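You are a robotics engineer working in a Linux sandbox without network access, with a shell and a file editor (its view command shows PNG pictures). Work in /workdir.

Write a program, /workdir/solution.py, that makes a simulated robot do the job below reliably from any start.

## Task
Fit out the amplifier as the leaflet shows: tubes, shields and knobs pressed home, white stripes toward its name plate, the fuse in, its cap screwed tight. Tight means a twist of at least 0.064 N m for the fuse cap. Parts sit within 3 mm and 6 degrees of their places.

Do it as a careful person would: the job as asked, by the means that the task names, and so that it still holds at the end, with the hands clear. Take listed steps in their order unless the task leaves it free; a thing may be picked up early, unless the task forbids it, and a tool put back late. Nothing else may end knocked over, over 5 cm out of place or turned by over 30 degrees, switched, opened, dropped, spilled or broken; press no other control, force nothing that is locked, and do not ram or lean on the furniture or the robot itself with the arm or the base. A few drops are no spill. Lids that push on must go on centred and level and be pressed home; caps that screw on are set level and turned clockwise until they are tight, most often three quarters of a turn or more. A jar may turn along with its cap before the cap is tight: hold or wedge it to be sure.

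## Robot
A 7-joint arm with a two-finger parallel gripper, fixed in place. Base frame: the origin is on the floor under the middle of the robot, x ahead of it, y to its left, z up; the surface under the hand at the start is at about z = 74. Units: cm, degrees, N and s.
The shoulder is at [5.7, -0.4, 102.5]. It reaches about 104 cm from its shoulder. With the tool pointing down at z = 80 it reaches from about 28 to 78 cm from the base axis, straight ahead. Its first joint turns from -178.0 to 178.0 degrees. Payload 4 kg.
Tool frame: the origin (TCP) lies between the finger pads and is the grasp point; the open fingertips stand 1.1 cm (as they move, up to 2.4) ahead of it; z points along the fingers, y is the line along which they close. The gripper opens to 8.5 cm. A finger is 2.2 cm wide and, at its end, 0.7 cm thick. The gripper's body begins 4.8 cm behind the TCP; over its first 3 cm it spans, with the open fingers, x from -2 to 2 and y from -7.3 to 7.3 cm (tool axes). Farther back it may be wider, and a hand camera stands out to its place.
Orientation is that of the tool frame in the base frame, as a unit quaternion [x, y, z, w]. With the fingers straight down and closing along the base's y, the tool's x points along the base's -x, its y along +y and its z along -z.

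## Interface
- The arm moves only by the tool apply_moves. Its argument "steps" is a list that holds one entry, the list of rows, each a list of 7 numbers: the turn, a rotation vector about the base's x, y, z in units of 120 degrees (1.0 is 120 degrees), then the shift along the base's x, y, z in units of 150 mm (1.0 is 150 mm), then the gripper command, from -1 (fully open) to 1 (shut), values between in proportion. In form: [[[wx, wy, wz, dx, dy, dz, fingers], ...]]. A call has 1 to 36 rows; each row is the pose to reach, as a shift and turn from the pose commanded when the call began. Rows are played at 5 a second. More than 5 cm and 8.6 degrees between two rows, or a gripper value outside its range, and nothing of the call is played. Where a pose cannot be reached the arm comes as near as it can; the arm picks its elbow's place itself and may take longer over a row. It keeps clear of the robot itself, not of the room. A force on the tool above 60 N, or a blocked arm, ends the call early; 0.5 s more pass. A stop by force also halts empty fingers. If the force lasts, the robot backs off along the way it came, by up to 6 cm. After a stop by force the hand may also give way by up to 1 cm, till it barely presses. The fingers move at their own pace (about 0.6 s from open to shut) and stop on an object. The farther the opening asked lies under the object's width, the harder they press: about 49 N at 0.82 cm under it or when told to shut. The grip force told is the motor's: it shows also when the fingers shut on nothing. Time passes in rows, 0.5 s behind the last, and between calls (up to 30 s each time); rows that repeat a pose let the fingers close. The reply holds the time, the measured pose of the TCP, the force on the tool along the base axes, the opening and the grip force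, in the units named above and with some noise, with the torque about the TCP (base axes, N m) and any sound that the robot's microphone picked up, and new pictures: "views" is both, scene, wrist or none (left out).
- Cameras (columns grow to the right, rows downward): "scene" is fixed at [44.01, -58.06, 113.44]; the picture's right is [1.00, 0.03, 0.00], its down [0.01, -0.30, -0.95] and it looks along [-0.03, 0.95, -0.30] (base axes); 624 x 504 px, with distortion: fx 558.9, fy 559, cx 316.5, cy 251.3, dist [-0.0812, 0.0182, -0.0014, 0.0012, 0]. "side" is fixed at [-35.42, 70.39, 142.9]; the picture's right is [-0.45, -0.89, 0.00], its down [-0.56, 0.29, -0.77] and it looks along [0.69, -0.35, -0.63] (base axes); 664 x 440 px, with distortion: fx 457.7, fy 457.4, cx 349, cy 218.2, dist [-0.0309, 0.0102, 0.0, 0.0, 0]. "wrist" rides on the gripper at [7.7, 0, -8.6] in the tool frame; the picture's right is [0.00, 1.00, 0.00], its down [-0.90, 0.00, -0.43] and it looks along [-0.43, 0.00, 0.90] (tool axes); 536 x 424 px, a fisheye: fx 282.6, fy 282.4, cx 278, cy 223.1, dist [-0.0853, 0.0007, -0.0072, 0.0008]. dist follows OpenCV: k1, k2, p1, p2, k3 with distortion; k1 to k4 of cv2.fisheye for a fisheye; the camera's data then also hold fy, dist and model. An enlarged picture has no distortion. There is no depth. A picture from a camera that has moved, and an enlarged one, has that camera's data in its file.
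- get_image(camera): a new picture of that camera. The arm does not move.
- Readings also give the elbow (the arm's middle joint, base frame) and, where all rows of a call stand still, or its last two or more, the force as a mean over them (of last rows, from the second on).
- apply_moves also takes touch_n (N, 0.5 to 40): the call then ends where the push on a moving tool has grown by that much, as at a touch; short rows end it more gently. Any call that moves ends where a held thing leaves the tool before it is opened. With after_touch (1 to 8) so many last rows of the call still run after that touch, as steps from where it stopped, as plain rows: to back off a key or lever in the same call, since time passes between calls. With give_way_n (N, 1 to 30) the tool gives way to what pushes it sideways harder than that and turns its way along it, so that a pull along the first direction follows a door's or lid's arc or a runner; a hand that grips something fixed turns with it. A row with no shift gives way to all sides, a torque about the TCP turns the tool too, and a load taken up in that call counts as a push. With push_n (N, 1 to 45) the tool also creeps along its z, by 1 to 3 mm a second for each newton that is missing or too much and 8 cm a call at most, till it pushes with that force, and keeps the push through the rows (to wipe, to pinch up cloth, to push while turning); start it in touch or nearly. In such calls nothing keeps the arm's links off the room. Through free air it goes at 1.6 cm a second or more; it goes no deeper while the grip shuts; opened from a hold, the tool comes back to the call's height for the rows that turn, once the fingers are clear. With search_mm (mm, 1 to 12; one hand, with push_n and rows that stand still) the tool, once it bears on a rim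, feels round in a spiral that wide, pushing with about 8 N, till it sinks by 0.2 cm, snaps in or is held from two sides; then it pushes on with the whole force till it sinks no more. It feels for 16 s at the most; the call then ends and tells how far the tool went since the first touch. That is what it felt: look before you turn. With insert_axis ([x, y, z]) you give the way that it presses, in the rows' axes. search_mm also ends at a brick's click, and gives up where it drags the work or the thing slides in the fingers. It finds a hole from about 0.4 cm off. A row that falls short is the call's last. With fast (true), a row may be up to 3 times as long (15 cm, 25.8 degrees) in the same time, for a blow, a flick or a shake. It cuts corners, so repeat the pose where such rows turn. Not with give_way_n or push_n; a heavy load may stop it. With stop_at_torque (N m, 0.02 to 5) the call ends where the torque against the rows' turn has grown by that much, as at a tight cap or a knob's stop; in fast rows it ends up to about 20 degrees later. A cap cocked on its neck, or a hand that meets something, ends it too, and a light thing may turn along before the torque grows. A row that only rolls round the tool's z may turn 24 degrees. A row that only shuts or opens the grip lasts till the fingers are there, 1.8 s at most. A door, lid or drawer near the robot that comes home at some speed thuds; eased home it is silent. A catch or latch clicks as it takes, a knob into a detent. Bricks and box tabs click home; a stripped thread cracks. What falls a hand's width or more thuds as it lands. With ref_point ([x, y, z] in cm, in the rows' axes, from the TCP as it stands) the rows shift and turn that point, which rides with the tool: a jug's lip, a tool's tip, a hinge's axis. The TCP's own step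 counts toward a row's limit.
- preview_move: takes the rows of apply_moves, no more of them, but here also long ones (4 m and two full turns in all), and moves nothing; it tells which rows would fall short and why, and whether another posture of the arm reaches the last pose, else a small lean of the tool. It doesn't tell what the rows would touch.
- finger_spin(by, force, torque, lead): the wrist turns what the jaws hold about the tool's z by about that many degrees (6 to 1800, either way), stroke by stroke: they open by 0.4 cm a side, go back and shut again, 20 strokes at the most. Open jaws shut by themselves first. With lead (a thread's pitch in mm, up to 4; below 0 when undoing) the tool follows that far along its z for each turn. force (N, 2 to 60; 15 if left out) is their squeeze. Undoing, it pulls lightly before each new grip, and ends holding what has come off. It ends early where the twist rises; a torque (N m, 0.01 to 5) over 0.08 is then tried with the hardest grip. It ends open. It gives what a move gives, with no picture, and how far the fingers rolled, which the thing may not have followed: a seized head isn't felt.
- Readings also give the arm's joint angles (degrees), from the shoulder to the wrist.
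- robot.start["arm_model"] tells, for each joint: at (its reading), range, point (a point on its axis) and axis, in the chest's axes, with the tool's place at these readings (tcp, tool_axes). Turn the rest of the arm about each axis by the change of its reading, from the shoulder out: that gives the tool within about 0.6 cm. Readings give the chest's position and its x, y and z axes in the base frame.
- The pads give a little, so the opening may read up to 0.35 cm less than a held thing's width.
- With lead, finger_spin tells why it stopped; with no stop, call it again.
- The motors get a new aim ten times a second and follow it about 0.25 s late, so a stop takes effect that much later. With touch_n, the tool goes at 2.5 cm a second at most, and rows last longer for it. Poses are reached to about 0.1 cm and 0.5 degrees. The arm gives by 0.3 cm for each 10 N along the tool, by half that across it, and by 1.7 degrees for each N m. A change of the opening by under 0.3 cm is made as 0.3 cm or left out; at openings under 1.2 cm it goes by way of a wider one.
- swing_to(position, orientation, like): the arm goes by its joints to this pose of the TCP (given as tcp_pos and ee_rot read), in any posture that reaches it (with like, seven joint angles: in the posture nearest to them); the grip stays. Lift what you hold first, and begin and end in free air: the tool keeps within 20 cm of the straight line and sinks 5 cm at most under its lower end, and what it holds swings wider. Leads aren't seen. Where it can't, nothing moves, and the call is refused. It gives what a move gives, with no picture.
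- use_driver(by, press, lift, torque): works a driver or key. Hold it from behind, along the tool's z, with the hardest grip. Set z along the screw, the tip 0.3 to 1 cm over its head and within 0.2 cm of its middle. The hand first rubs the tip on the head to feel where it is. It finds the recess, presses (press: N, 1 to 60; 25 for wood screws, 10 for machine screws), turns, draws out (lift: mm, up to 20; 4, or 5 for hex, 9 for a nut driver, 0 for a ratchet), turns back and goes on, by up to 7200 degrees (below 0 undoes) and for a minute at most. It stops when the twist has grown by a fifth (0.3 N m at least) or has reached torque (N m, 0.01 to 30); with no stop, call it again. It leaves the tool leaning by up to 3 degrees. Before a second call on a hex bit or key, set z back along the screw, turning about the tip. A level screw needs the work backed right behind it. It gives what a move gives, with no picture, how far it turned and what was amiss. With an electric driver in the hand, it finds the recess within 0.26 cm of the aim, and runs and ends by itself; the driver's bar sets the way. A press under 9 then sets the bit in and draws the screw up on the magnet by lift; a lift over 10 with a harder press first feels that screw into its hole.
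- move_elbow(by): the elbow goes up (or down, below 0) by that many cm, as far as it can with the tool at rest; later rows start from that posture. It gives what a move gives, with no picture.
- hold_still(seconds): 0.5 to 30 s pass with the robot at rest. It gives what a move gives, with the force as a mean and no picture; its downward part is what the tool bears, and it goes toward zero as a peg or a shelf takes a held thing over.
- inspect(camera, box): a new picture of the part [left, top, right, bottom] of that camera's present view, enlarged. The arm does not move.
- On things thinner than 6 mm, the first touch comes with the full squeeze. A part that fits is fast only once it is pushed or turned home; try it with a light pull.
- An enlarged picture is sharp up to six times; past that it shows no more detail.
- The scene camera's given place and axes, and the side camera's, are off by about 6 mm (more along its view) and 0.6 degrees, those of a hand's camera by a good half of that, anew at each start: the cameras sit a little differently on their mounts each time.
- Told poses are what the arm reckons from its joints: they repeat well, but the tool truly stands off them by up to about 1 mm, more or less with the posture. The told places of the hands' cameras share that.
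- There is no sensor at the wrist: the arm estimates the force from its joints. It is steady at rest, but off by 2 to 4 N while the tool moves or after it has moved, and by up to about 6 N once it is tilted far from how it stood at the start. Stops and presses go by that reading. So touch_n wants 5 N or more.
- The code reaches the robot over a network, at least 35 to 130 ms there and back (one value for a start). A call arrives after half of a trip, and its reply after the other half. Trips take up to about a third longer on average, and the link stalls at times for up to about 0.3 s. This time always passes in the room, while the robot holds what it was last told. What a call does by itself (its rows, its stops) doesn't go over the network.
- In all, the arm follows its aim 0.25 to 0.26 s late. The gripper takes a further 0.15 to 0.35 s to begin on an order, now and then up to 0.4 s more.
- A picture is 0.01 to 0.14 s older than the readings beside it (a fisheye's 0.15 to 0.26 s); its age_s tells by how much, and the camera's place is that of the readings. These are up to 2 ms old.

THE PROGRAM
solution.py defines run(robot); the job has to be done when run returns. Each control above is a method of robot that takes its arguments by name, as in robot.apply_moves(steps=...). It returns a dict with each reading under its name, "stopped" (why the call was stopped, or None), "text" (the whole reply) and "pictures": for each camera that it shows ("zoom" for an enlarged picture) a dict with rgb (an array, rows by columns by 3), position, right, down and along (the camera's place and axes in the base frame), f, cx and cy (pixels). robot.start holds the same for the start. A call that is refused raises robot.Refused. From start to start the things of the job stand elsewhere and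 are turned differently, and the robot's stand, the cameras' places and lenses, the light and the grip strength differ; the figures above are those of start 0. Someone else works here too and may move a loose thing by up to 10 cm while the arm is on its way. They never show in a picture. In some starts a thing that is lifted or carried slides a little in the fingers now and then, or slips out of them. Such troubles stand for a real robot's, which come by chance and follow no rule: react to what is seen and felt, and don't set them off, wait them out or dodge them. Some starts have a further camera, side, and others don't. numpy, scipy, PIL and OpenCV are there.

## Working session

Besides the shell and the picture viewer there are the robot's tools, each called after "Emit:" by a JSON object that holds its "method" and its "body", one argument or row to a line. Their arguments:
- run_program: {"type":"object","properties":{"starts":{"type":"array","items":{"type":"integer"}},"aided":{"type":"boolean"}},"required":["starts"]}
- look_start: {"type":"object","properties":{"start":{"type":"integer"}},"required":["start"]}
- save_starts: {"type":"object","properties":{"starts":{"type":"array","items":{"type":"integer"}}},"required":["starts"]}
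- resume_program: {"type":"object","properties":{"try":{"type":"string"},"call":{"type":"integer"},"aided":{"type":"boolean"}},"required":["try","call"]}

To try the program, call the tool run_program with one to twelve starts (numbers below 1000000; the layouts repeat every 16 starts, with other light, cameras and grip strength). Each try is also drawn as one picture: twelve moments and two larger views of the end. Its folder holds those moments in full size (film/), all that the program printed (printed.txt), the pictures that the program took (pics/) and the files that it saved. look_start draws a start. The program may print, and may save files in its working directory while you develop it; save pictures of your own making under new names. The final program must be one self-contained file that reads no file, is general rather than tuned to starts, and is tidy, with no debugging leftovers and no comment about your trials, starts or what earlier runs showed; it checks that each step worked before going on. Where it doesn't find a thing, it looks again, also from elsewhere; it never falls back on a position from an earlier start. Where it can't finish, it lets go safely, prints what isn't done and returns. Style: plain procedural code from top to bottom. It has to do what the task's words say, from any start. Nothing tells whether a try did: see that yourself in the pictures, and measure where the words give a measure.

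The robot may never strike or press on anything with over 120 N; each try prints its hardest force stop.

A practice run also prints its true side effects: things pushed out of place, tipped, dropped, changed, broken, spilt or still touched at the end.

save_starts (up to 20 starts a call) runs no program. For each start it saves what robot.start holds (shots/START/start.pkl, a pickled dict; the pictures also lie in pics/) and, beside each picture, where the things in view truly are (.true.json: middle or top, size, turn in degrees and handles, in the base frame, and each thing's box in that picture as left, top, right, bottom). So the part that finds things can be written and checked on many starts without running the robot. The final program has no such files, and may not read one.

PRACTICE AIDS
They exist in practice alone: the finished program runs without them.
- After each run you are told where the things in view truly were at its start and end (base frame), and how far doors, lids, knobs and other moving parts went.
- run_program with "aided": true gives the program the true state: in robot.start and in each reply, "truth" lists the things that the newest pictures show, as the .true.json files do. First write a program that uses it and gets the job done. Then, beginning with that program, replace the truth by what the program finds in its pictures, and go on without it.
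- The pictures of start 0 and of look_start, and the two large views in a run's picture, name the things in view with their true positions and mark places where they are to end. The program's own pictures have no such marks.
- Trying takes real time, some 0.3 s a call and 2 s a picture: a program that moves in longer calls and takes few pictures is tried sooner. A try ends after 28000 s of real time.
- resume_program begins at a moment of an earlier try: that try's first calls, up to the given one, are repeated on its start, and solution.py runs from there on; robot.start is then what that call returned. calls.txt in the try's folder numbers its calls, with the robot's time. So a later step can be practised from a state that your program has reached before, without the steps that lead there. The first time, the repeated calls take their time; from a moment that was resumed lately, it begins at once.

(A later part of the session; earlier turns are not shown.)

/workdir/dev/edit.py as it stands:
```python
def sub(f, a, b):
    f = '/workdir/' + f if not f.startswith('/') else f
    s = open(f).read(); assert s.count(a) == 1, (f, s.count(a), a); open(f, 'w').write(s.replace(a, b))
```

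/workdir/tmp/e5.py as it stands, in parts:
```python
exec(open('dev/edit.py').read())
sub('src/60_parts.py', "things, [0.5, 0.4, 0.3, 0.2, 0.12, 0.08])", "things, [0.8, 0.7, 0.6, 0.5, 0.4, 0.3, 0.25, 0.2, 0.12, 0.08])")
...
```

```bash
cd /workdir && cat src/60_parts.py
```

```text
# ---------------------------------------------------------------- finding the parts

def middle(shape, frame):
    return place(frame, shape.length / 2 * EZ)


def tilt(frame):
    return angle(frame[..., :3, 2], EZ)


def colour_map(shot, colour):
    """From -1 to 1 for each pixel: how well it shows that colour."""
    if colour not in shot.fields:
        red, green, blue = np.moveaxis(cv2.GaussianBlur(shot.rgb, (0, 0), 1.0) + 3, 2, 0)
        brightest = np.maximum(np.maximum(red, green), blue)
        level = np.median(brightest)
        shot.fields[colour] = np.clip({
            "black": lambda: (0.62 - brightest / level) / 0.15,
            "metal": lambda: np.minimum(brightest / level - 0.4, blue / brightest - 0.45) / 0.15,
            "red": lambda: (0.47 - green / red) / 0.12,
            "yellow": lambda: np.minimum(0.45 - blue / green, green / red - 0.5) / 0.1,
        }[colour](), -1, 1).astype(np.float32)
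    return shot.fields[colour]


def painted_spots(shape, eye):
    """For each painted piece that the eye sees: its colour and points on it."""
    spokes = ring(np.arange(0, 360, 30))
    for (foot, head, lower, upper), colour in shape.paint:
        share = np.array([0.2, 0.5, 0.8])[:, None, None]
        points = spokes * (lower + share * (upper - lower)) + (foot + share * (head - foot)) * EZ
        facing = np.sum(unit(spokes * (head - foot) + (lower - upper) * EZ) * unit(eye - points), axis=-1)
        if np.any(facing > 0.3):
            yield colour, points[facing > 0.3]


def part_outline(job, shape, screens):
    return visible_outline(job, lambda eye: round_outline(shape, eye, min(0.25, shape.radius / 4)), screens)


def part_match(job, shots, shape, frame, screens):
    """From about 0 to 1: how well the shots show such a part at this pose, by its edges and its colours."""
    frames = in_cameras(job, shots, frame)
    edges = outline_matches(shots, part_outline(job, shape, screens), frames)
    colours = [np.ones(1)]
    for shot, seen in zip(shots, frames):
        for colour, points in painted_spots(shape, inverse(seen)[:3, 3]):
            points = points[in_view(job, shot, place(frame, points), screens)]
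            colours.append(sample(colour_map(shot, colour), project(shot, place(seen, points))))
    return edges.sum() / (len(edges) + 8) - 0.2 * (1 - np.concatenate(colours).mean())


def fit_part(job, shots, shape, frame, screens, reaches, spread=(0.5, 0.5, 0.5, 10, 10, 10), axes=np.eye(4)):
    """The part's pose near the given one that suits the shots best, and its match.

    spread tells how far it may have shifted along, and turned about, these axes through its middle.
    """
    pivot = pose(axes[:3, :3], middle(shape, frame))
    local = inverse(pivot) @ frame
    values = fit_outline(shots, part_outline(job, shape, screens),
                         lambda values: in_cameras(job, shots, pivot @ twist(values) @ local), spread, reaches)
    frame = pivot @ twist(values) @ local
    return frame, part_match(job, shots, shape, frame, screens)


def refit(job, shot, shape, frames, screens, spread, axes=np.eye(4), margin=0.2):
    """The part's pose and match in one shot: near the first of these poses, unless another suits better by the margin."""
    seen = inverse(camera_pose(job, shot)) @ frames
    points, directions = part_outline(job, shape, screens)(shot, seen[0])
    if len(points) < 5:
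        return frames[0], 0.0
    pixels, normals = drawn(shot, place(seen, points[::2]), directions[::2] @ np.swapaxes(seen[:, :3, :3], 1, 2))
    rough = edge_match(shot, pixels, normals, round(0.06 * shot.focus[0] / seen[0, 2, 3])).mean(axis=1)
    best = fit_part(job, [shot], shape, frames[0], screens, [0.3, 0.2, 0.1, 0.06], spread, axes)
    least = best[1] + margin
    for _ in range(3 if least < 0.6 else 0):
        frame = frames[np.argmax(rough)]
        rough[(distance(frames, frame) < 0.35) & (angle(frames[:, :3, 2], frame[:3, 2]) < 9)] = -1
        frame, match = fit_part(job, [shot], shape, frame, screens, [0.15, 0.1, 0.08, 0.06], spread, axes)
        if match > least:
            best, least = (frame, match), match
    return best


def resting_turns(shape):
    """Ways in which the part may be turned where it rests, with its middle at the origin."""
    tilts = [30, 60, 90, 105, 125, 150] if shape.length < 3 * shape.radius else [76, 90, 104]
    ways = grid(tilts, np.linspace(0, 360, int(5 * shape.length) + 8, endpoint=False))
    ways = np.vstack([ways, grid([0] if shape.holes else [0, 180], [0])])
    return turn(EZ, ways[:, 1]) @ turn(EY, ways[:, 0]) @ shift(-shape.length / 2 * EZ)


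def rough_matches(views, shape, frame, middles):
    """Roughly how well the part, so turned, suits the views (shot, to camera, blur) at each of these nearby middles."""
    centre, matches = np.median(middles, axis=0), 0
    for shot, to_camera, blur in views:
        seen = to_camera @ shift(centre) @ frame
        eye = inverse(seen)[:3, 3]
        points, directions = round_outline(shape, eye, 0.22 * np.sqrt(shape.length * shape.radius))
        pixels, normals = drawn(shot, place(seen, points), directions @ seen[:3, :3].T)
        slides = (project(shot, place(to_camera, middles)) - project(shot, place(to_camera, centre)))[:, None]
        matches = matches + blur / 2 * edge_match(shot, pixels + slides, normals, blur).mean(axis=1)
        colours = [sample(colour_map(shot, colour), project(shot, place(seen, points[::2])) + slides)
                   for colour, points in painted_spots(shape, eye)]
        matches -= 0.2 * (1 - np.hstack(colours).mean(axis=1)) if colours else 0
    return matches


def rough_poses(job, shots, shape, point, span, things):
    """For each way of resting, the free spots where the part passes near the point and suits the shots best: (match, pose)."""
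    keel = np.array([[max(lower, upper), 0, height] for foot, head, lower, upper in shape.hull
                     for height in np.linspace(foot, head, int((head - foot) / 1.5) + 2)])
    views = [(shot, to_camera, round(0.15 * shot.focus[0] / place(to_camera, point)[2]))
             for shot, to_camera in zip(shots, in_cameras(job, shots, np.eye(4)))]
    free = point + grid(*[np.arange(-6, 6.1, 0.25)] * 2, [0])
    free[:, 2] = surface_height(job, free)
    free = free[clearance(things, (free + EZ)[:, None]) > 0.4]
    shares = [-0.3, 0, 0.3] if shape.length > 6 else [0]
    for frame in resting_turns(shape):
        for share in shares:
            offsets = (free - point - share * shape.length * frame[:3, 2])[:, :2]
            spots = free[np.linalg.norm(offsets, axis=1) < span + 0.42 * shape.length / len(shares)]
            if len(spots):
                underside = spots[:, None] + place(frame, keel)
                middles = spots + np.max(surface_height(job, underside) - underside[..., 2], axis=1)[:, None] * EZ
                matches = rough_matches(views, shape, frame, middles)
                yield matches.max(), shift(middles[np.argmax(matches)]) @ frame


def overlap(shape, frame, things):
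    """How deep the part's core reaches into the things."""
    axis = place(frame, np.outer(np.linspace(0.6, shape.length - 0.6, 9), EZ))
    return 0.5 * min(shape.radius, 1.0) - clearance(things, axis[None])[0]


def ranked(found):
    """Sightings (match, kind, pose) with the best first; a long part explains more than a short one."""
    return sorted(found, key=lambda sighting: (0.2 - sighting[0]) * SHAPES[sighting[1]].length ** 0.6)


def sightings(job, shots, kinds, point, span, without=()):
    """Fitted poses of such parts within span of the point, clear of all that is known, the best first."""
    things = obstacles(job, without)
    found = []
    for kind in sorted(set(kinds)):
        shape = SHAPES[kind]
        tried = []
        for _, frame in sorted(rough_poses(job, shots, shape, point, span, things), key=lambda guess: -guess[0]):
            new = all(angle(frame[:3, 2], other[:3, 2]) > 25 or distance(frame, other) > 2 for other in tried)
            if len(tried) < (10 if new else 5):
                tried.append(frame)
                frame, match = fit_part(job, shots, shape, frame, things, [0.8, 0.7, 0.6, 0.5, 0.4, 0.3, 0.25, 0.2, 0.12, 0.08])
                if overlap(shape, frame, things) < 0:
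                    found.append((match, kind, frame))
    return ranked(found)


def oddness(job, shot, spots, things):
    """How little the surfaces at these spots look bare in the shot, from 0 to 1; -1 where it does not show them."""
    to_camera = inverse(camera_pose(job, shot))
    brightness = np.log(cv2.GaussianBlur(shot.rgb, (0, 0), 1.2).sum(axis=2) + 30)
    contrast = cv2.morphologyEx(brightness, cv2.MORPH_GRADIENT, np.ones((5, 5)))
    odd = np.maximum(np.clip((contrast - 0.12) / 0.15, 0, 1), np.clip(colour_map(shot, "black"), 0, 1) / 4)
    shown = in_view(job, shot, spots + 0.1 * EZ, things, border=8)
    return np.where(shown, sample(odd, project(shot, place(to_camera, spots))), -1)


def odd_places(job, shots, low, high, highest):
    """Places of an area (in the amplifier's frame) where the shots show something unexplained, the oddest first."""
    xs, ys = np.arange(low[0], high[0], 0.3), np.arange(low[1], high[1], 0.3)
    spots = place(job.amp, grid(xs, ys, [0]))
    spots[:, 2] = surface_height(job, spots)
    levels = spots[:, 2].reshape(len(xs), len(ys))
    plain = (ndimage.morphological_gradient(levels, 3) == 0) & (levels < highest)
    for hole in place(job.amp, BIG_HOLES + SMALL_HOLES + FUSE_HOLES):
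        plain &= np.linalg.norm(spots - hole, axis=1).reshape(levels.shape) > 1.3
    things = [(frame, half + 0.15 * is_round, is_round) for frame, half, is_round in obstacles(job)]
    total, weight = np.zeros(levels.shape), np.zeros(levels.shape)
    for shot in shots:
        odd = oddness(job, shot, spots, things).reshape(levels.shape)
        steepness = unit(shot.told[:3, 3] - spots)[:, 2].reshape(levels.shape) ** 20
        trust = ndimage.binary_erosion(odd >= 0) * plain * steepness
        total, weight = total + trust * odd, weight + trust
    density = (ndimage.gaussian_filter(total / (weight + 1e-6), 2.5)
               / (0.3 + 0.7 * ndimage.gaussian_filter(1.0 * (weight > 1e-6), 2.5)))
    peaks = np.flatnonzero((density == ndimage.maximum_filter(density, 9)) & (density > 0.12))
    return [(density.flat[peak], spots[peak] + EZ) for peak in peaks[np.argsort(-density.flat[peaks])]]


def in_hole(job, shape, hole):
    return job.amp @ shift(np.array(hole) - shape.sink * EZ)


def standing_sightings(job, shots, kinds, point=None):
    """Fitted poses of such parts in the holes made for them (near the point, if given), the best first.

    Only slanting views count: from straight above, an empty hole looks too much like a part's top.
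    """
    things = obstacles(job)
    found = []
    for kind in sorted(set(kinds)):
        shape = SHAPES[kind]
        for frame in (in_hole(job, shape, hole) for hole in shape.holes):
            if point is not None and np.linalg.norm((frame[:3, 3] - point)[:2]) > 3:
                continue
            slanting = [shot for shot in shots if angle((shot.told - frame)[:3, 3], EZ) > 12
                        and in_view(job, shot, place(frame, np.outer([shape.sink + 0.3, shape.length], EZ)), things).all()]
            fits = [fit_part(job, [shot], shape, frame, things, [0.25, 0.15, 0.1], (0.1, 0.1, 0.03, 0.7, 0.7, 1))
                    for shot in slanting]
            if fits:
                found.append((np.mean([match for _, match in fits]), kind, frame))
    return sorted(found, key=lambda sighting: -sighting[0])


def missing_kinds(job):
    """The kinds of parts that the job needs and whose places are not known."""
    missing = [kind for kind, _ in STEPS]
    for part in job.parts:
        missing.remove(part.kind)
    return missing


def loose_parts(job, kind):
    return [part for part in job.parts if part.kind == kind and not part.fitted]


def known_parts(job):
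    return [thing for part in job.parts for thing in hull_drums(part.shape, part.pose)]


def accept(job, found):
    """Takes sure sightings of missing parts into the list of parts, but not where a closer look has twice shown none."""
    for match, kind, frame in found:
        disproved = sum(part.kind == kind and distance(part.pose, frame) < 0.7 for part in job.struck) > 1
        if match > SURE_MATCH and kind in missing_kinds(job) and not disproved and overlap(SHAPES[kind], frame, known_parts(job)) < 0:
            job.parts.append(SimpleNamespace(kind=kind, shape=SHAPES[kind], pose=frame, fitted=False, tries=0))
            log(job, "found", kind, round(match, 2), where(job, job.parts[-1])) if SHAPES[kind].length > 4 else None


def survey(job, low, high):
    """Pictures from above of an area of the amplifier's frame, lane by lane, as far as the arm reaches."""
    xs, ys = (np.linspace(start, end, 2 * int(np.ceil((end - start) / 23)) + 1)[1::2] for start, end in zip(low, high))
    shots = []
    for lane, y in enumerate(ys):
        for x in xs[::-1 if lane % 2 else 1]:
            with suppress(Trouble):
                shots.append(look_at(job, place(job.amp, [x, y, 76]), 16, 37, eagerness=2))
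    return shots


def unexplained(job, spot):
    return clearance(known_parts(job), spot[None, None])[0] > 0.9


def close_looks(job, spot, sides):
    shots = []
    for side in sides:
        shots.append(look_at(job, spot, 7.5, 25, side, shots))
    return shots


def check_holes(job, shots, low, high):
    """Finds missing parts that stand in the holes of an area: in the shots, else by close looks."""
    accept(job, standing_sightings(job, shots, missing_kinds(job)))
    for hole in SMALL_HOLES + BIG_HOLES + FUSE_HOLES:
        kinds = [kind for kind in missing_kinds(job) if hole in SHAPES[kind].holes]
        spot, aside = place(job.amp, hole) + EZ, 0.45 * job.amp[:3, 1]
        if kinds and unexplained(job, spot) and np.all((np.array(low) < hole[:2]) & (np.array(high) > hole[:2])):
            with suppress(Trouble):
                accept(job, standing_sightings(job, close_looks(job, spot, [EZ + aside, EZ - aside]), kinds, spot))


def identify_parts(job, shots, low, high, highest):
    """Finds missing parts in an area that the shots show: in their holes, then by close looks at all that is odd.

    A piece of a tube can pass for a cap or a knob, so the short parts are chosen anew after each look.
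    """
    check_holes(job, shots, low, high)
    before, found, visited = len(job.parts), [], []
    for least in (0.55, 0.4, 0.25):
        places = [spot for density, spot in odd_places(job, shots, low, high, highest) if density > least][:20]
        while places and missing_kinds(job):
            spot = places.pop(int(np.argmin(np.linalg.norm(places - job.aim[:3, 3], axis=1))) if least > 0.5 else 0)
            if unexplained(job, spot) and all(np.linalg.norm(spot - other) > 1.5 for other in visited):
                visited.append(spot)
                with suppress(Trouble):
                    close = close_looks(job, spot, [EZ, EZ])
                    job.parts[before:] = [part for part in job.parts[before:] if part.shape.length > 4]
                    accept(job, standing_sightings(job, close, missing_kinds(job), spot))
                    sure = [seen for seen in sightings(job, close, missing_kinds(job), spot, 1.6) if seen[0] > SURE_MATCH]
                    found += sure[:1] + [seen for seen in sure[1:] if seen[0] > CLEAR_MATCH]
                    accept(job, ranked(found))
                    log(job, "seen", np.round(place(inverse(job.amp), spot), 1), [(kind, round(match, 2)) for match, kind, _ in sure])
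        if not missing_kinds(job):
            break
    log(job, "listed", [(part.kind, where(job, part)) for part in job.parts[before:] if part.shape.length < 4])


def take_stock(job):
    """Surveys the table: the leaflet and the basket, which the hand has to keep clear of, and all the parts."""
    shots = survey(job, *WORK_AREA)
    align_amplifier(job, shots)
    amp = job.amp
    back = [look_at(job, place(amp, [x, 28, 86]), 24, 42, amp[:3, :3] @ [0, -0.6, 1]) for x in (-8, 14)]
    leaflet = find_polygon(job, back + shots[-4:-1], LEAFLET_FACE, np.arange(-30, 30), np.arange(15, 34, 0.7), np.arange(-24, 25, 2))
    side = [look_at(job, place(amp, [52, 18, 80]), 24, 42)]
    basket = find_polygon(job, side + shots[4:7], BASKET_RIM, np.arange(44, 66, 0.8), np.arange(5, 32, 0.8), np.arange(-90, 90, 3))
    job.bystanders = []
    job.bystanders += [box(amp, (-40, 40), (20, 80), (0, 101))] if leaflet is None else [
        box(leaflet @ shift(LEAFLET_FACE[0] * EZ) @ turn(EX, -30), (-21, 21), (0, 9), (-0.3, 30.1))]
    job.bystanders += [box(amp, (38, 80), (2, 60), (0, 86))] if basket is None else [
        box(basket, (-12.6, 12.6), (-15.6, 15.6), (0, 83)), box(basket, (-10, 10), (-12, 12), (0, 86))]
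    job.unexplored = [box(amp, (-80, 80), (-40, 40), (0, 82))]
    identify_parts(job, shots, *WORK_AREA, highest=78)
    job.unexplored = []


def search(job):
    """Seeks the missing parts: round where one was lost, then all over the work area, then beyond it."""
    low, high = np.array(WORK_AREA)
    areas = [(low, high), (low - 14, high + (14, 4))]
    if job.lost_near is not None:
        spot = place(inverse(job.amp), job.lost_near)[:2]
        areas.insert(0, (spot - 11.4, spot + 11.4))
    set_fingers(job, FULL_OPENING)
    job.unexplored = [box(job.amp, (-80, 80), (-40, 40), (0, 82))]
    for area in areas:
        if missing_kinds(job):
            identify_parts(job, survey(job, *area), *area, highest=82)
    job.unexplored, job.lost_near = [], None
```

```bash
cd /workdir && cat src/80_handling.py src/85_fitting.py src/90_main.py dev/common.py
```

```text
# ---------------------------------------------------------------- handling a part

def picture_size(shape):
    return max(shape.length / 2, shape.radius) + 1.3


def look_at_part(job, part, side, earlier=()):
    return look_at(job, middle(part.shape, part.pose), picture_size(part.shape) + 0.7, 17 + part.shape.length / 2,
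                   side, earlier, [part], eagerness=2)


def stripe_side(part, heading=0):
    """The way to look at an upright part's stripe from."""
    return EZ + 0.65 * part.pose[:3, :3] @ ring(heading - 90)


def locate(job, part):
    """Measures the part's pose from two sides, and finds its stripe."""
    shape, screens = SHAPES[part.kind], obstacles(job, [part])
    set_fingers(job, FULL_OPENING)
    for _ in range(2):
        if tilt(part.pose) > 8:
            sides = [EZ + 0.5 * part.pose[:3, 2], EZ - 0.5 * part.pose[:3, 2]]
        else:
            sides = [stripe_side(part, -35), stripe_side(part, 35)] if shape.holes and shape.stripe else [EZ, EZ]
        shots, point = [], middle(shape, part.pose)
        for side in sides:
            shots.append(look_at_part(job, part, side, shots))
        frame, match = fit_part(job, shots, shape, part.pose, screens, [0.3, 0.2, 0.12, 0.08])
        log(job, "located", part.kind, round(match, 2), np.round(distance(frame, part.pose), 2))
        for other_match, _, other in sightings(job, shots, [part.kind], point, 1.0, [part])[:1]:
            if other_match > match + 0.03:
                log(job, "better", round(other_match, 2), np.round(distance(frame, other), 2), np.round(angle(frame[:3, 2], other[:3, 2])))
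                frame, match = other, other_match
        if part.kind == "shield":
            flipped = frame @ shift(shape.length * EZ) @ turn(EX, 180)
            frame, match = max((fit_part(job, shots, shape, way, screens, [0.2, 0.12, 0.08]) for way in (frame, flipped)),
                               key=lambda fit: fit[1])
        if match < SURE_MATCH:
            job.struck.append(part)
            lose(job, part, point, f"the {part.kind} is not where it was")
        part.pose = frame
        if np.linalg.norm(middle(shape, frame) - point) < 1.5:
            break
    if shape.stripe:
        find_stripe(job, shots, part, screens)
        while tilt(part.pose) < 8 and not part.shape.stripe_seen and len(shots) < 4:
            shots.append(look_at_part(job, part, stripe_side(part), shots))
            find_stripe(job, shots, part, screens)
    if tilt(part.pose) < 8:
        part.pose = stood_straight(job, shots[0], part.shape, part.pose)
    log(job, where(job, part))
    record(job, shots, part.pose, part)


def over(part, tool, opening):
    """The tool's pose lifted, in the plane of its pads, till the fingertips are a little higher than the part."""
    rise = place(part.pose, hull_points(part.shape))[:, 2].max() + 0.8 - place(tool, fingertips(opening))[:, 2].min()
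    way = EZ - tool[2, 1] * tool[:3, 1]
    return shift(rise * way / way[2]) @ tool


def take(job, part, move):
    """Grips the part as planned, after a last look at it from just above, and lifts it."""
    shape = part.shape
    set_fingers(job, move.opening)
    travel(job, over(part, part.pose @ move.grasp, move.opening))
    shot = snap(job, middle(shape, part.pose), picture_size(shape))
    slides = np.vstack([[0, 0, 0], grid(*[np.arange(-0.6, 0.61, 0.1)] * 2, [0])])
    frame, match = refit(job, shot, shape, shift(slides) @ part.pose, obstacles(job, [part]), (0.15, 0.15, 0.02, 0.3, 0.3, 3))
    log(job, "last look", round(match, 2), np.round((frame - part.pose)[:3, 3], 2), np.round(turn_between(part.pose, frame), 1))
    if match < FAINT_MATCH:
        raise Trouble(f"the {part.kind} does not show under the hand")
    part.pose = stood_straight(job, shot, shape, frame) if tilt(frame) < 8 else frame
    record(job, shot, part.pose, part)
    tool = part.pose @ move.grasp
    if not glide(job, over(part, tool, move.opening), tool, step=0.6, touch_n=12):
        state(job, "met")
        job.refused.append(tool)
        raise Trouble(f"the hand met something on its way down to the {part.kind}")
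    if lies_thin(part):
        glide(job, shift(-0.6 * EZ) @ tool, step=0.07, touch_n=6)
        state(job, "felt down")
    rest(job)
    job.in_hand = shift(place(inverse(tool_pose(job)), tool[:3, 3]) * [1, 0, 1]) @ inverse(move.grasp)
    set_fingers(job, 0)
    rest(job)
    log(job, "shut", job.reading["finger_gap"], job.reading["grasp_force"], job.reading["wrist_force"], np.round((tool_pose(job) - tool)[:3, 3], 2))
    if not move.width - 0.45 < job.reading["finger_gap"] < max(move.width, 2 * shape.radius) + 0.25:
        job.refused.append(tool)
        set_fingers(job, move.opening)
        raise Trouble(f"the fingers missed the {part.kind}")
    job.held = part
    glide(job, shift((shape.sink + 1.5) * EZ) @ tool, step=0.8)
    measure_held(job)


def fit_held(job, shot, shape, in_hand):
    """The held part's pose and match in the shot. It slides most easily along the fingers; other slips are tried last."""
    tool, slides, screens = shot_tool(shot), np.arange(-1.2, 2.41, 0.15), obstacles(job)
    for slips, margin in ((grid([0], slides, [0]), 0.07), (grid(np.arange(-0.9, 0.91, 0.15), slides, np.arange(-24, 25, 6)), 0.2)):
        slips = np.vstack([[0, 0, 0], slips])
        frames = tool @ shift(slips[:, :2] @ [EX, EZ]) @ turn(EY, slips[:, 2]) @ in_hand
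        frame, match = refit(job, shot, shape, frames, screens, (0.04, 0.03, 0.1, 0.7, 1.2, 0.7), tool, margin)
        if match > 0.33:
            break
    return frame, match


def measure_held(job):
    """Measures how the part sits in the hand, also if it has slid; tells whether it was seen there."""
    shape = job.held.shape
    shot = snap(job, middle(shape, tool_pose(job) @ job.in_hand), picture_size(shape) + 0.3)
    tool = shot_tool(shot)
    frame, match = fit_held(job, shot, shape, job.in_hand)
    record(job, shot, frame)
    log(job, "held", round(match, 2), "foot", np.round((inverse(tool) @ frame - job.in_hand)[:3, 3], 2), "turn", np.round(turn_between(job.in_hand, inverse(tool) @ frame), 1))
    if match > FAINT_MATCH:
        job.in_hand = inverse(tool) @ frame
    return match > FAINT_MATCH


def holding_at(job, goal, height=0.0):
    """The tool's pose that has the held part this high above the goal."""
    return shift(height * EZ) @ goal @ inverse(job.in_hand)


def height_over(job, goal):
    return (tool_pose(job) @ job.in_hand - goal)[2, 3]


def straighten(job, goal):
    """Sets the held part plumb over its foot, since feeling for a hole leaves it leaning; tells whether it is down in it."""
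    measure_held(job)
    frame = job.aim @ job.in_hand
    if height_over(job, goal) > DOWN or tilt(frame) > 10:
        return False
    glide(job, holding_at(job, pose(goal[:3, :3], frame[:3, 3])), step=0.2, touch_n=8)
    state(job, "straightened")
    return True


def lower(job, goal, depth):
    """Takes the held part over the goal and lowers it there, the last depth of the way into a hole or over a fitting.

    Tells whether it got there.
    """
    travel(job, holding_at(job, goal, depth + 1.8))
    measure_held(job)
    points, _ = hand_points(job.reading["finger_gap"])
    if clearance(obstacles(job), place(holding_at(job, goal), points)[None])[0] < -0.1:
        raise Trouble(f"the {job.held.kind} has slid too far in the fingers")
    glide(job, holding_at(job, goal, depth + 1.0), holding_at(job, goal, depth + 0.35), step=0.5)
    glide(job, holding_at(job, goal, -0.3), step=0.1 if depth < 3 else 0.15, touch_n=6)
    state(job, "touch")
    for options in ({}, {"search_mm": 5}) if depth else ():
        if height_over(job, goal) > DOWN:
            push(job, 8, 8, **options)
            state(job, f"nudged {options}")
            push(job, 2, 4)
            if options:
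                return straighten(job, goal)
    if height_over(job, goal) > DOWN:
        measure_held(job)
    return height_over(job, goal) < DOWN


def let_go(job, opening):
    """Opens the fingers and lifts them off the part."""
    part, job.held = job.held, None
    part.pose = tool_pose(job) @ job.in_hand
    set_fingers(job, opening)
    glide(job, over(part, job.aim, opening), step=1.0)


def put_down(job, goal, opening):
    """Sets the held part down on a free place or in a hole made for it."""
    part = job.held
    depth = part.shape.sink if tilt(goal) < 8 else 0
    if not (lower(job, goal, depth) or lower(job, goal, depth)):
        job.refused.append(holding_at(job, goal))
        glide(job, holding_at(job, goal, depth + 2), step=0.5)
        raise Trouble(f"the {part.kind} did not get down to its place")
    let_go(job, opening)
    if tilt(goal) < 8:
        part.pose = shift((part.pose - goal)[:3, 3] * [1, 1, 0] * (depth == 0)) @ goal


def relocate(job, part):
    """Takes the part to a free place, upright if it can; tells whether there was a way."""
    locate(job, part)
    move = plan_move(job, part)
    if move:
        take(job, part, move)
        put_down(job, move.goal, move.opening)
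    return move is not None


def set_aside(job):
    """Sets the held part down, however it sits in the hand; where no free place suits, straight down."""
    part, width = job.held, job.reading["finger_gap"]
    goals = np.array([goal @ spin for _, goal in stands(job, part) + beds(job, part) for spin in turn(EZ, ROLLS)])
    cost = pose_costs(job, goals @ inverse(job.in_hand), width, width + 0.6, obstacles(job), 0.3) + tilt(goals) / 20
    if np.isfinite(cost.min()):
        put_down(job, goals[np.argmin(cost)], width + 0.6)
    else:
        glide(job, shift((TABLE_TOP - job.aim[2, 3]) * EZ) @ job.aim, step=0.4, touch_n=6)
        let_go(job, width + 0.6)


def recover(job):
    """Gets the hand empty and clear after a step has failed."""
    play(job, np.array([job.aim] * 4))
    if job.held:
        set_aside(job)
    elif job.aim[2, 3] < 92:
        glide(job, shift(4 * EZ) @ job.aim, step=1.0)


def tidy_up(job):
    """After a setback: frees the hand, and seeks a part that has gone astray, since it may lie in the way."""
    if job.troubled:
        recover(job)
    if job.lost_near is not None:
        search(job)


# ---------------------------------------------------------------- fitting a part

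def press_home(job, move):
    """Presses the held part home till it snaps in, and lets go; what slides in the grip is pressed from above."""
    part = job.held
    for force in (14, 22, 30, 37):
        if "snap" not in job.heard and height_over(job, move.goal) > -0.35:
            push(job, force, 6)
            state(job, f"push {force}")
    push(job, 2, 5)
    state(job, "unloaded")
    let_go(job, move.opening)
    part.pose = move.goal
    if "snap" not in job.heard:
        upright = turn(np.cross(job.aim[:3, 2], -EZ), np.degrees(1.0)) @ job.aim
        tool = pose(upright[:3, :3], place(part.pose, (part.shape.length + fingertip_reach(0) + 0.7) * EZ))
        glide(job, shift(EZ) @ tool)
        set_fingers(job, 0)
        glide(job, shift(-1.3 * EZ) @ tool, step=0.15, touch_n=6)
        state(job, "on top")
        push(job, 45, 9)
        state(job, "pressed")
        push(job, 2, 5)
        glide(job, shift(EZ) @ tool, step=1.0)
    if "snap" not in job.heard:
        raise Trouble(f"the {part.kind} did not snap home")


def screw_tight(job, move):
    """Screws the held cap down till it stays tight, and lets go."""
    cap, job.held = job.held, None
    cap.pose, tight = move.goal, 0
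    for _ in range(6):
        if tight < 2:
            note(job, job.robot.finger_spin(by=1200, force=15, torque=CAP_TORQUE, lead=CAP_PITCH))
            log(job, "spin", job.reading["fingers rolled"], job.reading["strokes"], job.reading["stopped"], np.round(height_over(job, move.goal), 2), job.heard)
            tight = tight + 1 if "torque" in (job.reading["stopped"] or "") else 0
    job.opening = job.reading["finger_gap"]
    glide(job, over(cap, job.aim, job.opening), step=1.0)
    if tight < 2:
        raise Trouble("the fuse cap did not get tight")


def check_place(job, part, home):
    """Looks at the part in its place: is it there, straight, with its stripe to the name plate?"""
    part.pose, screens = home, obstacles(job, [part] + [other for other in job.parts if distance(other.pose, home) < 1])
    set_fingers(job, FULL_OPENING)
    shot = look_at_part(job, part, stripe_side(part))
    frame, match = fit_part(job, [shot], SHAPES[part.kind], home, screens, [0.3, 0.2, 0.1, 0.06], (0.1, 0.1, 0.1, 1, 1, 1))
    part.pose = pose(home[:3, :3], frame[:3, 3])
    if part.shape.stripe:
        find_stripe(job, [shot], part, screens)
        part.pose = stood_straight(job, shot, part.shape, part.pose)
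    log(job, "check", round(match, 2), np.round((inverse(home) @ frame)[:3, 3], 2), np.round(tilt(frame), 1), where(job, part))
    if match < FAINT_MATCH or distance(frame, home) > 0.35 or tilt(frame) > 5:
        raise Trouble(f"the {part.kind} does not sit in its place")
    if part.shape.stripe and (not part.shape.stripe_seen or angle(part.pose[:3, 0], home[:3, 0]) > 4):
        raise Trouble(f"the {part.kind}'s stripe does not face the name plate")
    part.pose, part.fitted = home, True


def install(job, move, spot, home):
    """Fits the held part in its place."""
    part = job.held
    tops = [other.pose[2, 3] + other.shape.length for other in job.parts if other.fitted and distance(other.pose, home) < 2]
    job.heard = ""
    start = shift(CAP_TRAVEL * EZ * (part.kind == "fuse cap")) @ move.goal
    depth = max([spot[2]] + tops) - start[2, 3]
    if not (lower(job, start, depth) or lower(job, start, depth)):
        glide(job, holding_at(job, start, depth + 2), step=0.5)
        raise Trouble(f"the {part.kind} did not go in")
    if part.kind == "fuse":
        let_go(job, move.opening)
    elif part.kind == "fuse cap":
        screw_tight(job, move)
    else:
        press_home(job, move)
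    check_place(job, part, home)


def make_room(job, part):
    """Moves the nearest loose part out of this one's way."""
    others = [other for other in job.parts if other is not part and not other.fitted]
    gaps = [np.linalg.norm(middle(other.shape, other.pose) - middle(part.shape, part.pose)) for other in others]
    if not any(gaps[index] < 14 and relocate(job, others[index]) for index in np.argsort(gaps)):
        raise Trouble(f"there is no way to take the {part.kind}")


def teeters(job, part):
    """Whether a light part lies where a slight roll would take it over an edge."""
    if part.shape.holes or abs(tilt(part.pose) - 90) > 5:
        return False
    spots = middle(part.shape, part.pose) + np.outer([-0.6, 0.6], np.cross(part.pose[:3, 2], EZ))
    return np.any(surface_height(job, spots) < spots[:, 2] - part.shape.radius - 0.6)


def secure_edges(job):
    """Takes parts that teeter on the board's edges to safety, since any touch of the board may set them rolling.

    Those nearest to the table's front edge go first.
    """
    for _ in range(3):
        parts = [part for part in job.parts if teeters(job, part)]
        if parts:
            log(job, "===== secure", [part.kind for part in parts])
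            with attempt(job):
                tidy_up(job)
                relocate(job, min(parts, key=lambda part: place(inverse(job.amp), middle(part.shape, part.pose))[1]))


def advance(job, part, spot):
    """Brings the part one move nearer to its place, or into it."""
    home = job.amp @ shift([spot[0], spot[1], part.shape.seat])
    keep(f"state_{job.reading['t']:06.1f}.pkl", job)
    if job.troubled or tilt(part.pose) > 8 or part.shape.stripe:
        locate(job, part)
    move = plan_move(job, part, home)
    if move is None:
        return make_room(job, part)
    log(job, "move: pitch", round(angle(move.grasp[:3, 2], -EZ)), "cost", round(move.cost, 1), "open", round(move.opening - move.width, 2), "to", np.round((inverse(job.amp) @ move.goal)[:3, 3], 1), "tilt", round(tilt(move.goal)))
    take(job, part, move)
    if distance(move.goal, home) < 0.1:
        install(job, move, spot, home)
    else:
        put_down(job, move.goal, move.opening)


def fit_out(job, kind, spot):
    """Does one step of the leaflet, with new tries where something goes wrong."""
    log(job, "=====", kind, spot)
    for _ in range(16):
        with attempt(job):
            tidy_up(job)
            if not loose_parts(job, kind):
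                search(job)
            parts = loose_parts(job, kind)
            if not parts:
                break
            part = min(parts, key=lambda part: (part.tries // 6, tilt(part.pose) > 8, distance(part.pose, job.aim)))
            part.tries += 1
            advance(job, part, spot)
            if part.fitted:
                return
    raise Trouble(f"no {kind} could be found and fitted")


# ---------------------------------------------------------------- the job

def start_job(robot):
    start = robot.start
    job = SimpleNamespace(robot=robot, arm={name: np.array(value, float) for name, value in start["arm_model"].items()},
                          chest=pose(np.array(start["chest axes"]).T, start["chest position"]), opening=FULL_OPENING,
                          camera_error=np.eye(4), heard="", amp=None, parts=[], held=None, in_hand=None, lost_near=None,
                          troubled=False, bystanders=[], refused=[], struck=[], offsets=[],
                          unexplored=[box(np.eye(4), (-200, 200), (-200, 200), (0, 100.5))])
    note(job, start)
    job.lens = read_picture(job, start["pictures"]["wrist"])
    return job


def withdraw(job):
    """Sets down what the hand may still hold, and takes it clear of everything."""
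    for _ in range(3):
        with suppress(Trouble, job.robot.Refused):
            recover(job)
            return travel(job, aloft(job, bearing(job.aim[:3, 3])))


def run(robot):
    job = start_job(robot)
    steps = list(STEPS)
    try:
        find_amplifier(job)
        take_stock(job)
        if missing_kinds(job):
            search(job)
        keep("stock.pkl", job)
        secure_edges(job)
        while steps:
            kind, (_, spot) = steps[0]
            fit_out(job, kind, spot)
            del steps[0]
        print("The amplifier is fitted out.")
    except (Trouble, robot.Refused) as trouble:
        print(f"Stopped: {trouble}. Not fitted: {', '.join(kind for kind, _ in steps)}.")
    withdraw(job)


import pickle, time


def slim(s):
    return SimpleNamespace(rgb=s.rgb.astype(np.uint8), told=s.told, opening=s.opening, focus=s.focus, centre=s.centre, fisheye=s.fisheye)


def keep(name, job, shots=(), **more):
    import resource
    more["rss"] = resource.getrusage(resource.RUSAGE_SELF).ru_maxrss // 1024
    pickle.dump(dict(shots=[slim(s) for s in shots], amp=job.amp, camera_error=job.camera_error, arm=job.arm, chest=job.chest, bystanders=job.bystanders,
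                     offsets=job.offsets, t=job.reading["t"], lens=slim(job.lens), opening=job.opening, aim=job.aim, in_hand=job.in_hand,
                     held=[i for i, p in enumerate(job.parts) if p is job.held],
                     parts=[dict({k: v for k, v in vars(p).items() if k != "shape"}, seen=p.shape.stripe_seen) for p in job.parts], **more), open(name, "wb"))


def resumed_job(robot, path):
    d = pickle.load(open(path, "rb"))
    if "lens" not in d:
        number = int(path.split("start")[1].split("/")[0])
        c = pickle.load(open(f"/workdir/shots/{number}/start.pkl", "rb"))["pictures"]["wrist"]
        d["lens"] = SimpleNamespace(told=None, opening=8.5, rgb=c["rgb"], focus=np.array([c["f"], c["fy"]]), centre=np.array([c["cx"], c["cy"]]), fisheye=c["dist"])
    job = SimpleNamespace(robot=robot, arm=d["arm"], chest=d["chest"], opening=d.get("opening", FULL_OPENING), camera_error=d["camera_error"], amp=d["amp"],
                          held=None, troubled=False, heard="", lost_near=None, in_hand=d.get("in_hand"), bystanders=d["bystanders"], refused=[], struck=[], offsets=d.get("offsets", []), unexplored=[], lens=d["lens"])
    job.parts = [SimpleNamespace(shape=SimpleNamespace(**{**vars(SHAPES[p["kind"]]), "stripe_seen": p.get("seen", False)}), **p) for p in d["parts"]]
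    for index in d.get("held", []):
        job.held = job.parts[index]
    note(job, robot.hold_still(seconds=0.5), d.get("aim"))
    return job


def log(job, *words):
    with open("log.txt", "a") as file:
        print(f"{job.reading.get('t', 0):6.1f}", *words, file=file)


def where(job, part):
    frame = inverse(job.amp) @ part.pose
    return f"foot {np.round(frame[:3, 3], 2).tolist()} tilt {tilt(frame):.1f} az {bearing(frame[:3, 2]):.0f} spin {bearing(frame[:3, 0]):.1f}"


def state(job, label):
    r = job.reading
    foot = "" if job.held is None else np.round((inverse(job.amp) @ tool_pose(job) @ job.in_hand)[:3, 3], 2).tolist()
    log(job, label, foot, "F", r["wrist_force"], "T", r["ft_torque"], "gap", r["finger_gap"], "stop:", r["stopped"], [l for l in r["text"].split("\n")[10:] if not l.startswith(("chest", "joints allow", "elbow", "stopped in row"))])


TRUE_NAMES = {"rectifier": "rectifier tube", "power tube": "black power tube", "small tube": "small glass tube", "shield": "tube shield",
              "fuse": "glass fuse", "fuse cap": "fuse cap", "knob": "control knob"}
RECORDS, TRUTH = [], {}


def watch(job, reply):
    TRUTH["now"] = reply.get("truth")
    TRUTH["n"] = TRUTH.get("n", 0) + 1


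def record(job, shots, frame, part=None):
    part = part or job.held
    c = middle(part.shape, frame)
    true = min([t for t in TRUTH.get("now") or [] if t["name"] == TRUE_NAMES[part.kind]], key=lambda t: np.linalg.norm(t["centre"] - c), default=None)
    if true:
        log(job, "      truth: off", np.round(c - true["centre"], 2), "tilt", round(tilt(frame)), true["tilt"], "yaw", round(bearing(frame[:3, 0])), true["yaw"])
    RECORDS.append(dict(offset=np.mean(job.offsets, axis=0), n=TRUTH.get("n"), count=len(shots) if isinstance(shots, list) else 1, kind=part.kind, frame=frame, held=job.held is not None, in_hand=job.in_hand,
                        tool=tool_pose(job), true=true, t=job.reading["t"], gap=job.reading["finger_gap"], seen=part.shape.stripe_seen, camera_error=job.camera_error, amp=job.amp))
    pickle.dump(RECORDS, open("records.pkl", "wb"))
```

```bash
cd /workdir && cat tmp/d1.py | head -40; ls runs | tail -50; for f in runs/02[127]_*/log.txt; do grep -H "located rectifier\|found rectifier" $f | head -3; done | awk '{print $1,$3,$4,$5,$6}' | sort -k4 -n | head -30
```

```text
import glob,re,collections,numpy as np
D=collections.defaultdict(list)
for f in glob.glob('/workdir/runs/02[127]*/log.txt'):
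    if 'start45' in f: continue
    L=[l for l in open(f) if 'truth' not in l]; kind=None
    for i,l in enumerate(L):
        w=l.split()
        bad=any('TROUBLE' in x for x in L[i+1:i+3])
        if w[1]=='located':
            kind=' '.join(w[2:-2]); m=float(w[-2])
            if 'better' in L[i+1]: m=float(L[i+1].split()[2])
            if not bad: D['located '+kind].append(m)
        if w[1]=='=====' and w[2]!='secure': kind=l.split('=====')[1].split('(')[0].strip()
        if w[1]=='last' and not bad: D['last '+kind].append(float(w[3]))
        if w[1]=='check': D['check '+kind].append(float(w[2]))
        if w[1]=='held': D['held '+kind].append(float(w[2]))
for k in sorted(D): v=np.sort(D[k]); print(f'{k:22}',len(v),v[:7],np.median(v))
018_start11
018_start12
018_start13
018_start14
018_start15
018_start18
018_start5
018_start6
018_start7
018_start8
018_start9
019_start16
019_start18
019_start20
019_start22
020_start4
021_start17
021_start19
021_start21
021_start23
021_start24
021_start25
021_start27
021_start30
022_start26
022_start28
022_start29
022_start31
022_start34
022_start35
022_start36
022_start39
022_start42
022_start44
022_start45
022_start47
023_start45
024_start45
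025_start45
026_start45
027_start100
027_start101
027_start102
027_start103
027_start104
027_start105
027_start109
027_start96
027_start97
027_start98
runs/021_start19/log.txt: located rectifier -0.36 0.17
runs/022_start34/log.txt: located rectifier 0.01 0.04
runs/027_start98/log.txt: located rectifier 0.08 0.07
runs/022_start31/log.txt: located rectifier 0.11 0.13
runs/027_start109/log.txt: located rectifier 0.14 0.12
runs/022_start45/log.txt: located rectifier 0.16 0.08
runs/022_start47/log.txt: located rectifier 0.18 0.21
runs/022_start29/log.txt: located rectifier 0.21 0.05
runs/027_start103/log.txt: found rectifier 0.4 foot
runs/022_start34/log.txt: found rectifier 0.41 foot
runs/022_start31/log.txt: found rectifier 0.44 foot
runs/027_start98/log.txt: found rectifier 0.46 foot
runs/027_start100/log.txt: located rectifier 0.47 0.07
runs/027_start102/log.txt: found rectifier 0.47 foot
runs/021_start27/log.txt: located rectifier 0.48 0.09
runs/022_start26/log.txt: located rectifier 0.48 0.07
runs/021_start21/log.txt: found rectifier 0.5 foot
runs/021_start27/log.txt: found rectifier 0.5 foot
runs/022_start34/log.txt: located rectifier 0.5 0.04
runs/022_start45/log.txt: found rectifier 0.5 foot
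runs/027_start96/log.txt: located rectifier 0.5 0.15
runs/021_start30/log.txt: found rectifier 0.51 foot
runs/022_start26/log.txt: found rectifier 0.51 foot
runs/021_start21/log.txt: located rectifier 0.52 0.05
runs/021_start25/log.txt: located rectifier 0.52 0.08
runs/022_start26/log.txt: located rectifier 0.52 0.07
runs/022_start31/log.txt: located rectifier 0.52 0.03
runs/027_start100/log.txt: found rectifier 0.52 foot
runs/027_start97/log.txt: located rectifier 0.52 0.09
runs/027_start101/log.txt: found rectifier 0.54 foot
```

```bash
cd /workdir && for r in 021_start19 022_start34 027_start98 022_start31 027_start109 022_start47 027_start103; do echo "== $r"; grep -v truth runs/$r/log.txt | grep -A3 "located rectifier\|found rectifier" | cut -c1-170 | head -14; done
```

```text
== 021_start19
 167.7 found rectifier 0.68 foot [-37.1, 6.23, 75.53] tilt 89.5 az -160 spin -158.5
 179.1 found fuse 0.54 foot [31.5, -7.52, 75.19] tilt 0.1 az -14 spin 0.0
 179.1 ===== rectifier (-5.2, 5.5, 81.4)
 194.2 located rectifier 0.68 0.06
 194.2 stripe [0. 0. 0.]
 194.2 foot [-37.09, 6.25, 75.59] tilt 89.7 az -159 spin -69.4
 194.2 move: pitch 105 cost 7.2 open 1.1 to [23.9  3.3 76.8] tilt 90
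--
 224.5 located rectifier -0.36 0.17
 224.5 better -0.28 9.24 126.0
 224.5 TROUBLE the rectifier is not where it was
 239.5 found rectifier 0.55 foot [-37.06, 18.14, 75.64] tilt 90.0 az -103 spin -101.7
 255.5 located rectifier 0.61 0.01
 255.5 stripe [0.04 0.   9.81]
== 022_start34
 168.2 found rectifier 0.41 foot [-43.32, -0.55, 75.58] tilt 89.6 az 73 spin 73.8
 193.3 found power tube 0.58 foot [-47.61, -8.09, 75.53] tilt 89.2 az -75 spin -75.0
 209.0 found shield 0.79 foot [24.52, 0.01, 75.2] tilt 0.1 az -135 spin 44.9
 209.0 ===== secure ['shield']
--
 276.0 located rectifier 0.5 0.04
 276.0 stripe [0.77 0.11 9.81]
 276.0 foot [-43.3, -0.52, 75.6] tilt 89.3 az 74 spin -15.9
 276.0 move: pitch 105 cost 8.4 open 1.1 to [-41.1  -6.6  75.6] tilt 90
--
 336.8 located rectifier 0.01 0.04
 336.8 better 0.44 0.66 2.0
 336.8 stripe [ 0.91  0.   11.58]
 336.8 foot [-40.51, -6.5, 75.6] tilt 89.1 az -74 spin -164.0
== 027_start98
 189.3 found rectifier 0.46 foot [-43.29, -0.64, 75.63] tilt 90.1 az 74 spin -106.8
 202.3 found power tube 0.53 foot [-47.55, -8.14, 75.54] tilt 89.8 az -75 spin -74.7
 225.7 found shield 0.63 foot [24.74, -0.07, 75.24] tilt 1.7 az 175 spin 45.1
 225.7 ===== secure ['shield']
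--
 291.3 located rectifier 0.56 0.07
 291.3 stripe [0.8  0.07 9.56]
 291.3 foot [-43.29, -0.63, 75.7] tilt 89.4 az 74 spin -16.0
 291.3 move: pitch 105 cost 8.5 open 1.1 to [-41.1  -6.6  75.6] tilt 90
--
 350.8 located rectifier 0.08 0.07
 350.8 better 0.49 0.45 1.0
 350.8 stripe [ 0.96  0.   10.62]
 350.8 foot [-40.72, -6.5, 75.68] tilt 90.0 az -75 spin -165.0
== 022_start31
 191.0 found rectifier 0.44 foot [-42.46, 4.58, 75.55] tilt 90.3 az 66 spin -113.5
 203.6 found fuse 0.6 foot [31.51, -7.45, 75.2] tilt 0.3 az 80 spin -0.0
 210.3 found shield 0.66 foot [21.11, 10.75, 76.62] tilt 90.3 az -8 spin 171.4
 210.3 ===== rectifier (-5.2, 5.5, 81.4)
 222.9 located rectifier 0.52 0.03
 222.9 stripe [0.12 0.08 9.6 ]
 222.9 foot [-42.43, 4.59, 75.55] tilt 89.5 az 65 spin 155.5
 222.9 move: pitch 90 cost 8.0 open 1.1 to [31.5 -0.5 76.8] tilt 90
--
 274.6 located rectifier 0.11 0.13
 274.6 better 0.62 0.3 2.0
 274.6 stripe [ 0.1   0.06 11.78]
 274.6 foot [31.52, -0.78, 76.85] tilt 89.6 az 173 spin -96.6
--
== 027_start109
 121.8 found rectifier 0.67 foot [-37.91, 3.15, 75.6] tilt 90.1 az 96 spin -81.7
 133.6 found shield 0.7 foot [-3.59, -12.82, 76.65] tilt 90.2 az 0 spin -179.7
 143.5 found shield 0.71 foot [12.72, -11.4, 76.65] tilt 90.6 az -145 spin 35.5
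 153.3 found knob 0.75 foot [20.82, -8.94, 75.25] tilt 0.5 az 174 spin 45.0
--
 196.2 located rectifier 0.58 0.11
 196.2 stripe [0.08 0.06 1.19]
 196.2 foot [-37.93, 3.12, 75.49] tilt 89.2 az 96 spin -174.0
 196.2 move: pitch 105 cost 9.4 open 1.1 to [-40.9  -8.5  75.6] tilt 90
--
 245.2 located rectifier 0.14 0.12
 245.2 better 0.6 0.36 2.0
 245.2 stripe [ 0.12  0.02 10.12]
 245.2 foot [-41.27, -8.29, 75.56] tilt 89.3 az -121 spin -31.2
== 022_start47
 194.0 found rectifier 0.56 foot [-42.48, 4.51, 75.68] tilt 90.1 az 66 spin -112.1
 207.0 found fuse 0.61 foot [31.51, -7.46, 75.19] tilt 0.5 az 74 spin -0.0
 278.8 ===== rectifier (-5.2, 5.5, 81.4)
 292.8 located rectifier 0.65 0.03
 292.8 stripe [0.14 0.01 9.45]
 292.8 foot [-42.45, 4.52, 75.68] tilt 89.7 az 66 spin 155.8
 292.8 move: pitch 90 cost 7.3 open 1.1 to [25.4  4.8 76.8] tilt 90
--
 337.4 located rectifier 0.18 0.21
 337.4 better 0.63 0.44 2.0
 337.4 stripe [0. 0. 0.]
 337.4 foot [25.45, 5.23, 76.78] tilt 89.6 az -27 spin 63.1
--
 392.1 located rectifier 0.65 0.06
== 027_start103
 114.9 found rectifier 0.4 foot [-37.39, 12.36, 75.48] tilt 82.9 az -114 spin -111.9
 126.8 found power tube 0.5 foot [-48.91, -18.46, 75.45] tilt 88.8 az 103 spin 103.0
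 141.7 found shield 0.64 foot [9.42, -14.67, 76.62] tilt 89.8 az 16 spin 17.6
 151.0 found fuse cap 0.72 foot [25.16, -17.44, 76.97] tilt 179.5 az 138 spin -45.0
--
 278.1 located rectifier 0.56 0.21
 278.1 stripe [ 0.19  0.14 11.53]
 278.1 foot [-37.31, 12.5, 75.61] tilt 89.4 az -114 spin -24.0
 278.1 move: pitch 45 cost 8.4 open 1.1 to [-31.5  -7.5  75.6] tilt 0
--
 338.2 located rectifier 0.56 0.15
 338.2 stripe [0.86 0.   2.42]
 338.2 foot [-31.6, -7.54, 75.5] tilt 0.0 az 0 spin -28.7
 338.2 move: pitch 0 cost 1.8 open 1.1 to [-5.2  5.5 80.4] tilt 0
```

```bash
cd /workdir && python3 - <<'E'
exec(open('dev/edit.py').read())
sub('src/60_parts.py','''    """From -1 to 1 for each pixel: how well it shows that colour."""''','''    """From -1 to about 1 for each pixel: how well it shows that colour. Red is rare here, and counts for more."""''')
sub('src/60_parts.py','''        }[colour](), -1, 1).astype(np.float32)''','''        }[colour](), -1, 1.3 if colour == "red" else 1).astype(np.float32)''')
E
./build.sh dev/common.py && cat dev/brief.py && free -m && df -h /workdir | tail -1
```

```text
"""python3 dev/brief.py 021 : the lines of the logs that matter"""
import sys, glob, re
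for run in sorted(sum((glob.glob(f'/workdir/runs/{a}*') for a in sys.argv[1:]), []), key=lambda r: int(r.split('start')[1])):
    print('##', run.split('/')[-1]); step = ''
    for line in open(run + '/log.txt') if glob.glob(run + '/log.txt') else ():
        w = line.split()
        if '=====' in line: step = ' '.join(w[2:5])
        low = w[1] in ('held', 'located', 'check') and float(next(x for x in w[2:] if re.fullmatch(r'-?[\d.]+', x))) < {'held': 0.22, 'located': 0.42, 'check': 0.3}[w[1]]
        low |= w[1] == 'last' and float(w[3]) < 0.33
        low |= w[1] == 'found' and float(next(x for x in w[2:] if re.fullmatch(r'-?[\d.]+', x))) < 0.42
        if low or re.search(r'TROUBLE|secure|short|search_mm|on top|met |text|thud|crack|slid', line):
            print(f'[{step}]', re.sub(r'stopped in row \d+: |; the commanded.*| T \[.*?\]', '', line.strip())[:170])
               total        used        free      shared  buff/cache   available
Mem:            3984         301        3753          13         107        3683
Swap:              0           0           0
/dev/vda        252G  5.7G   76G   7% /
```

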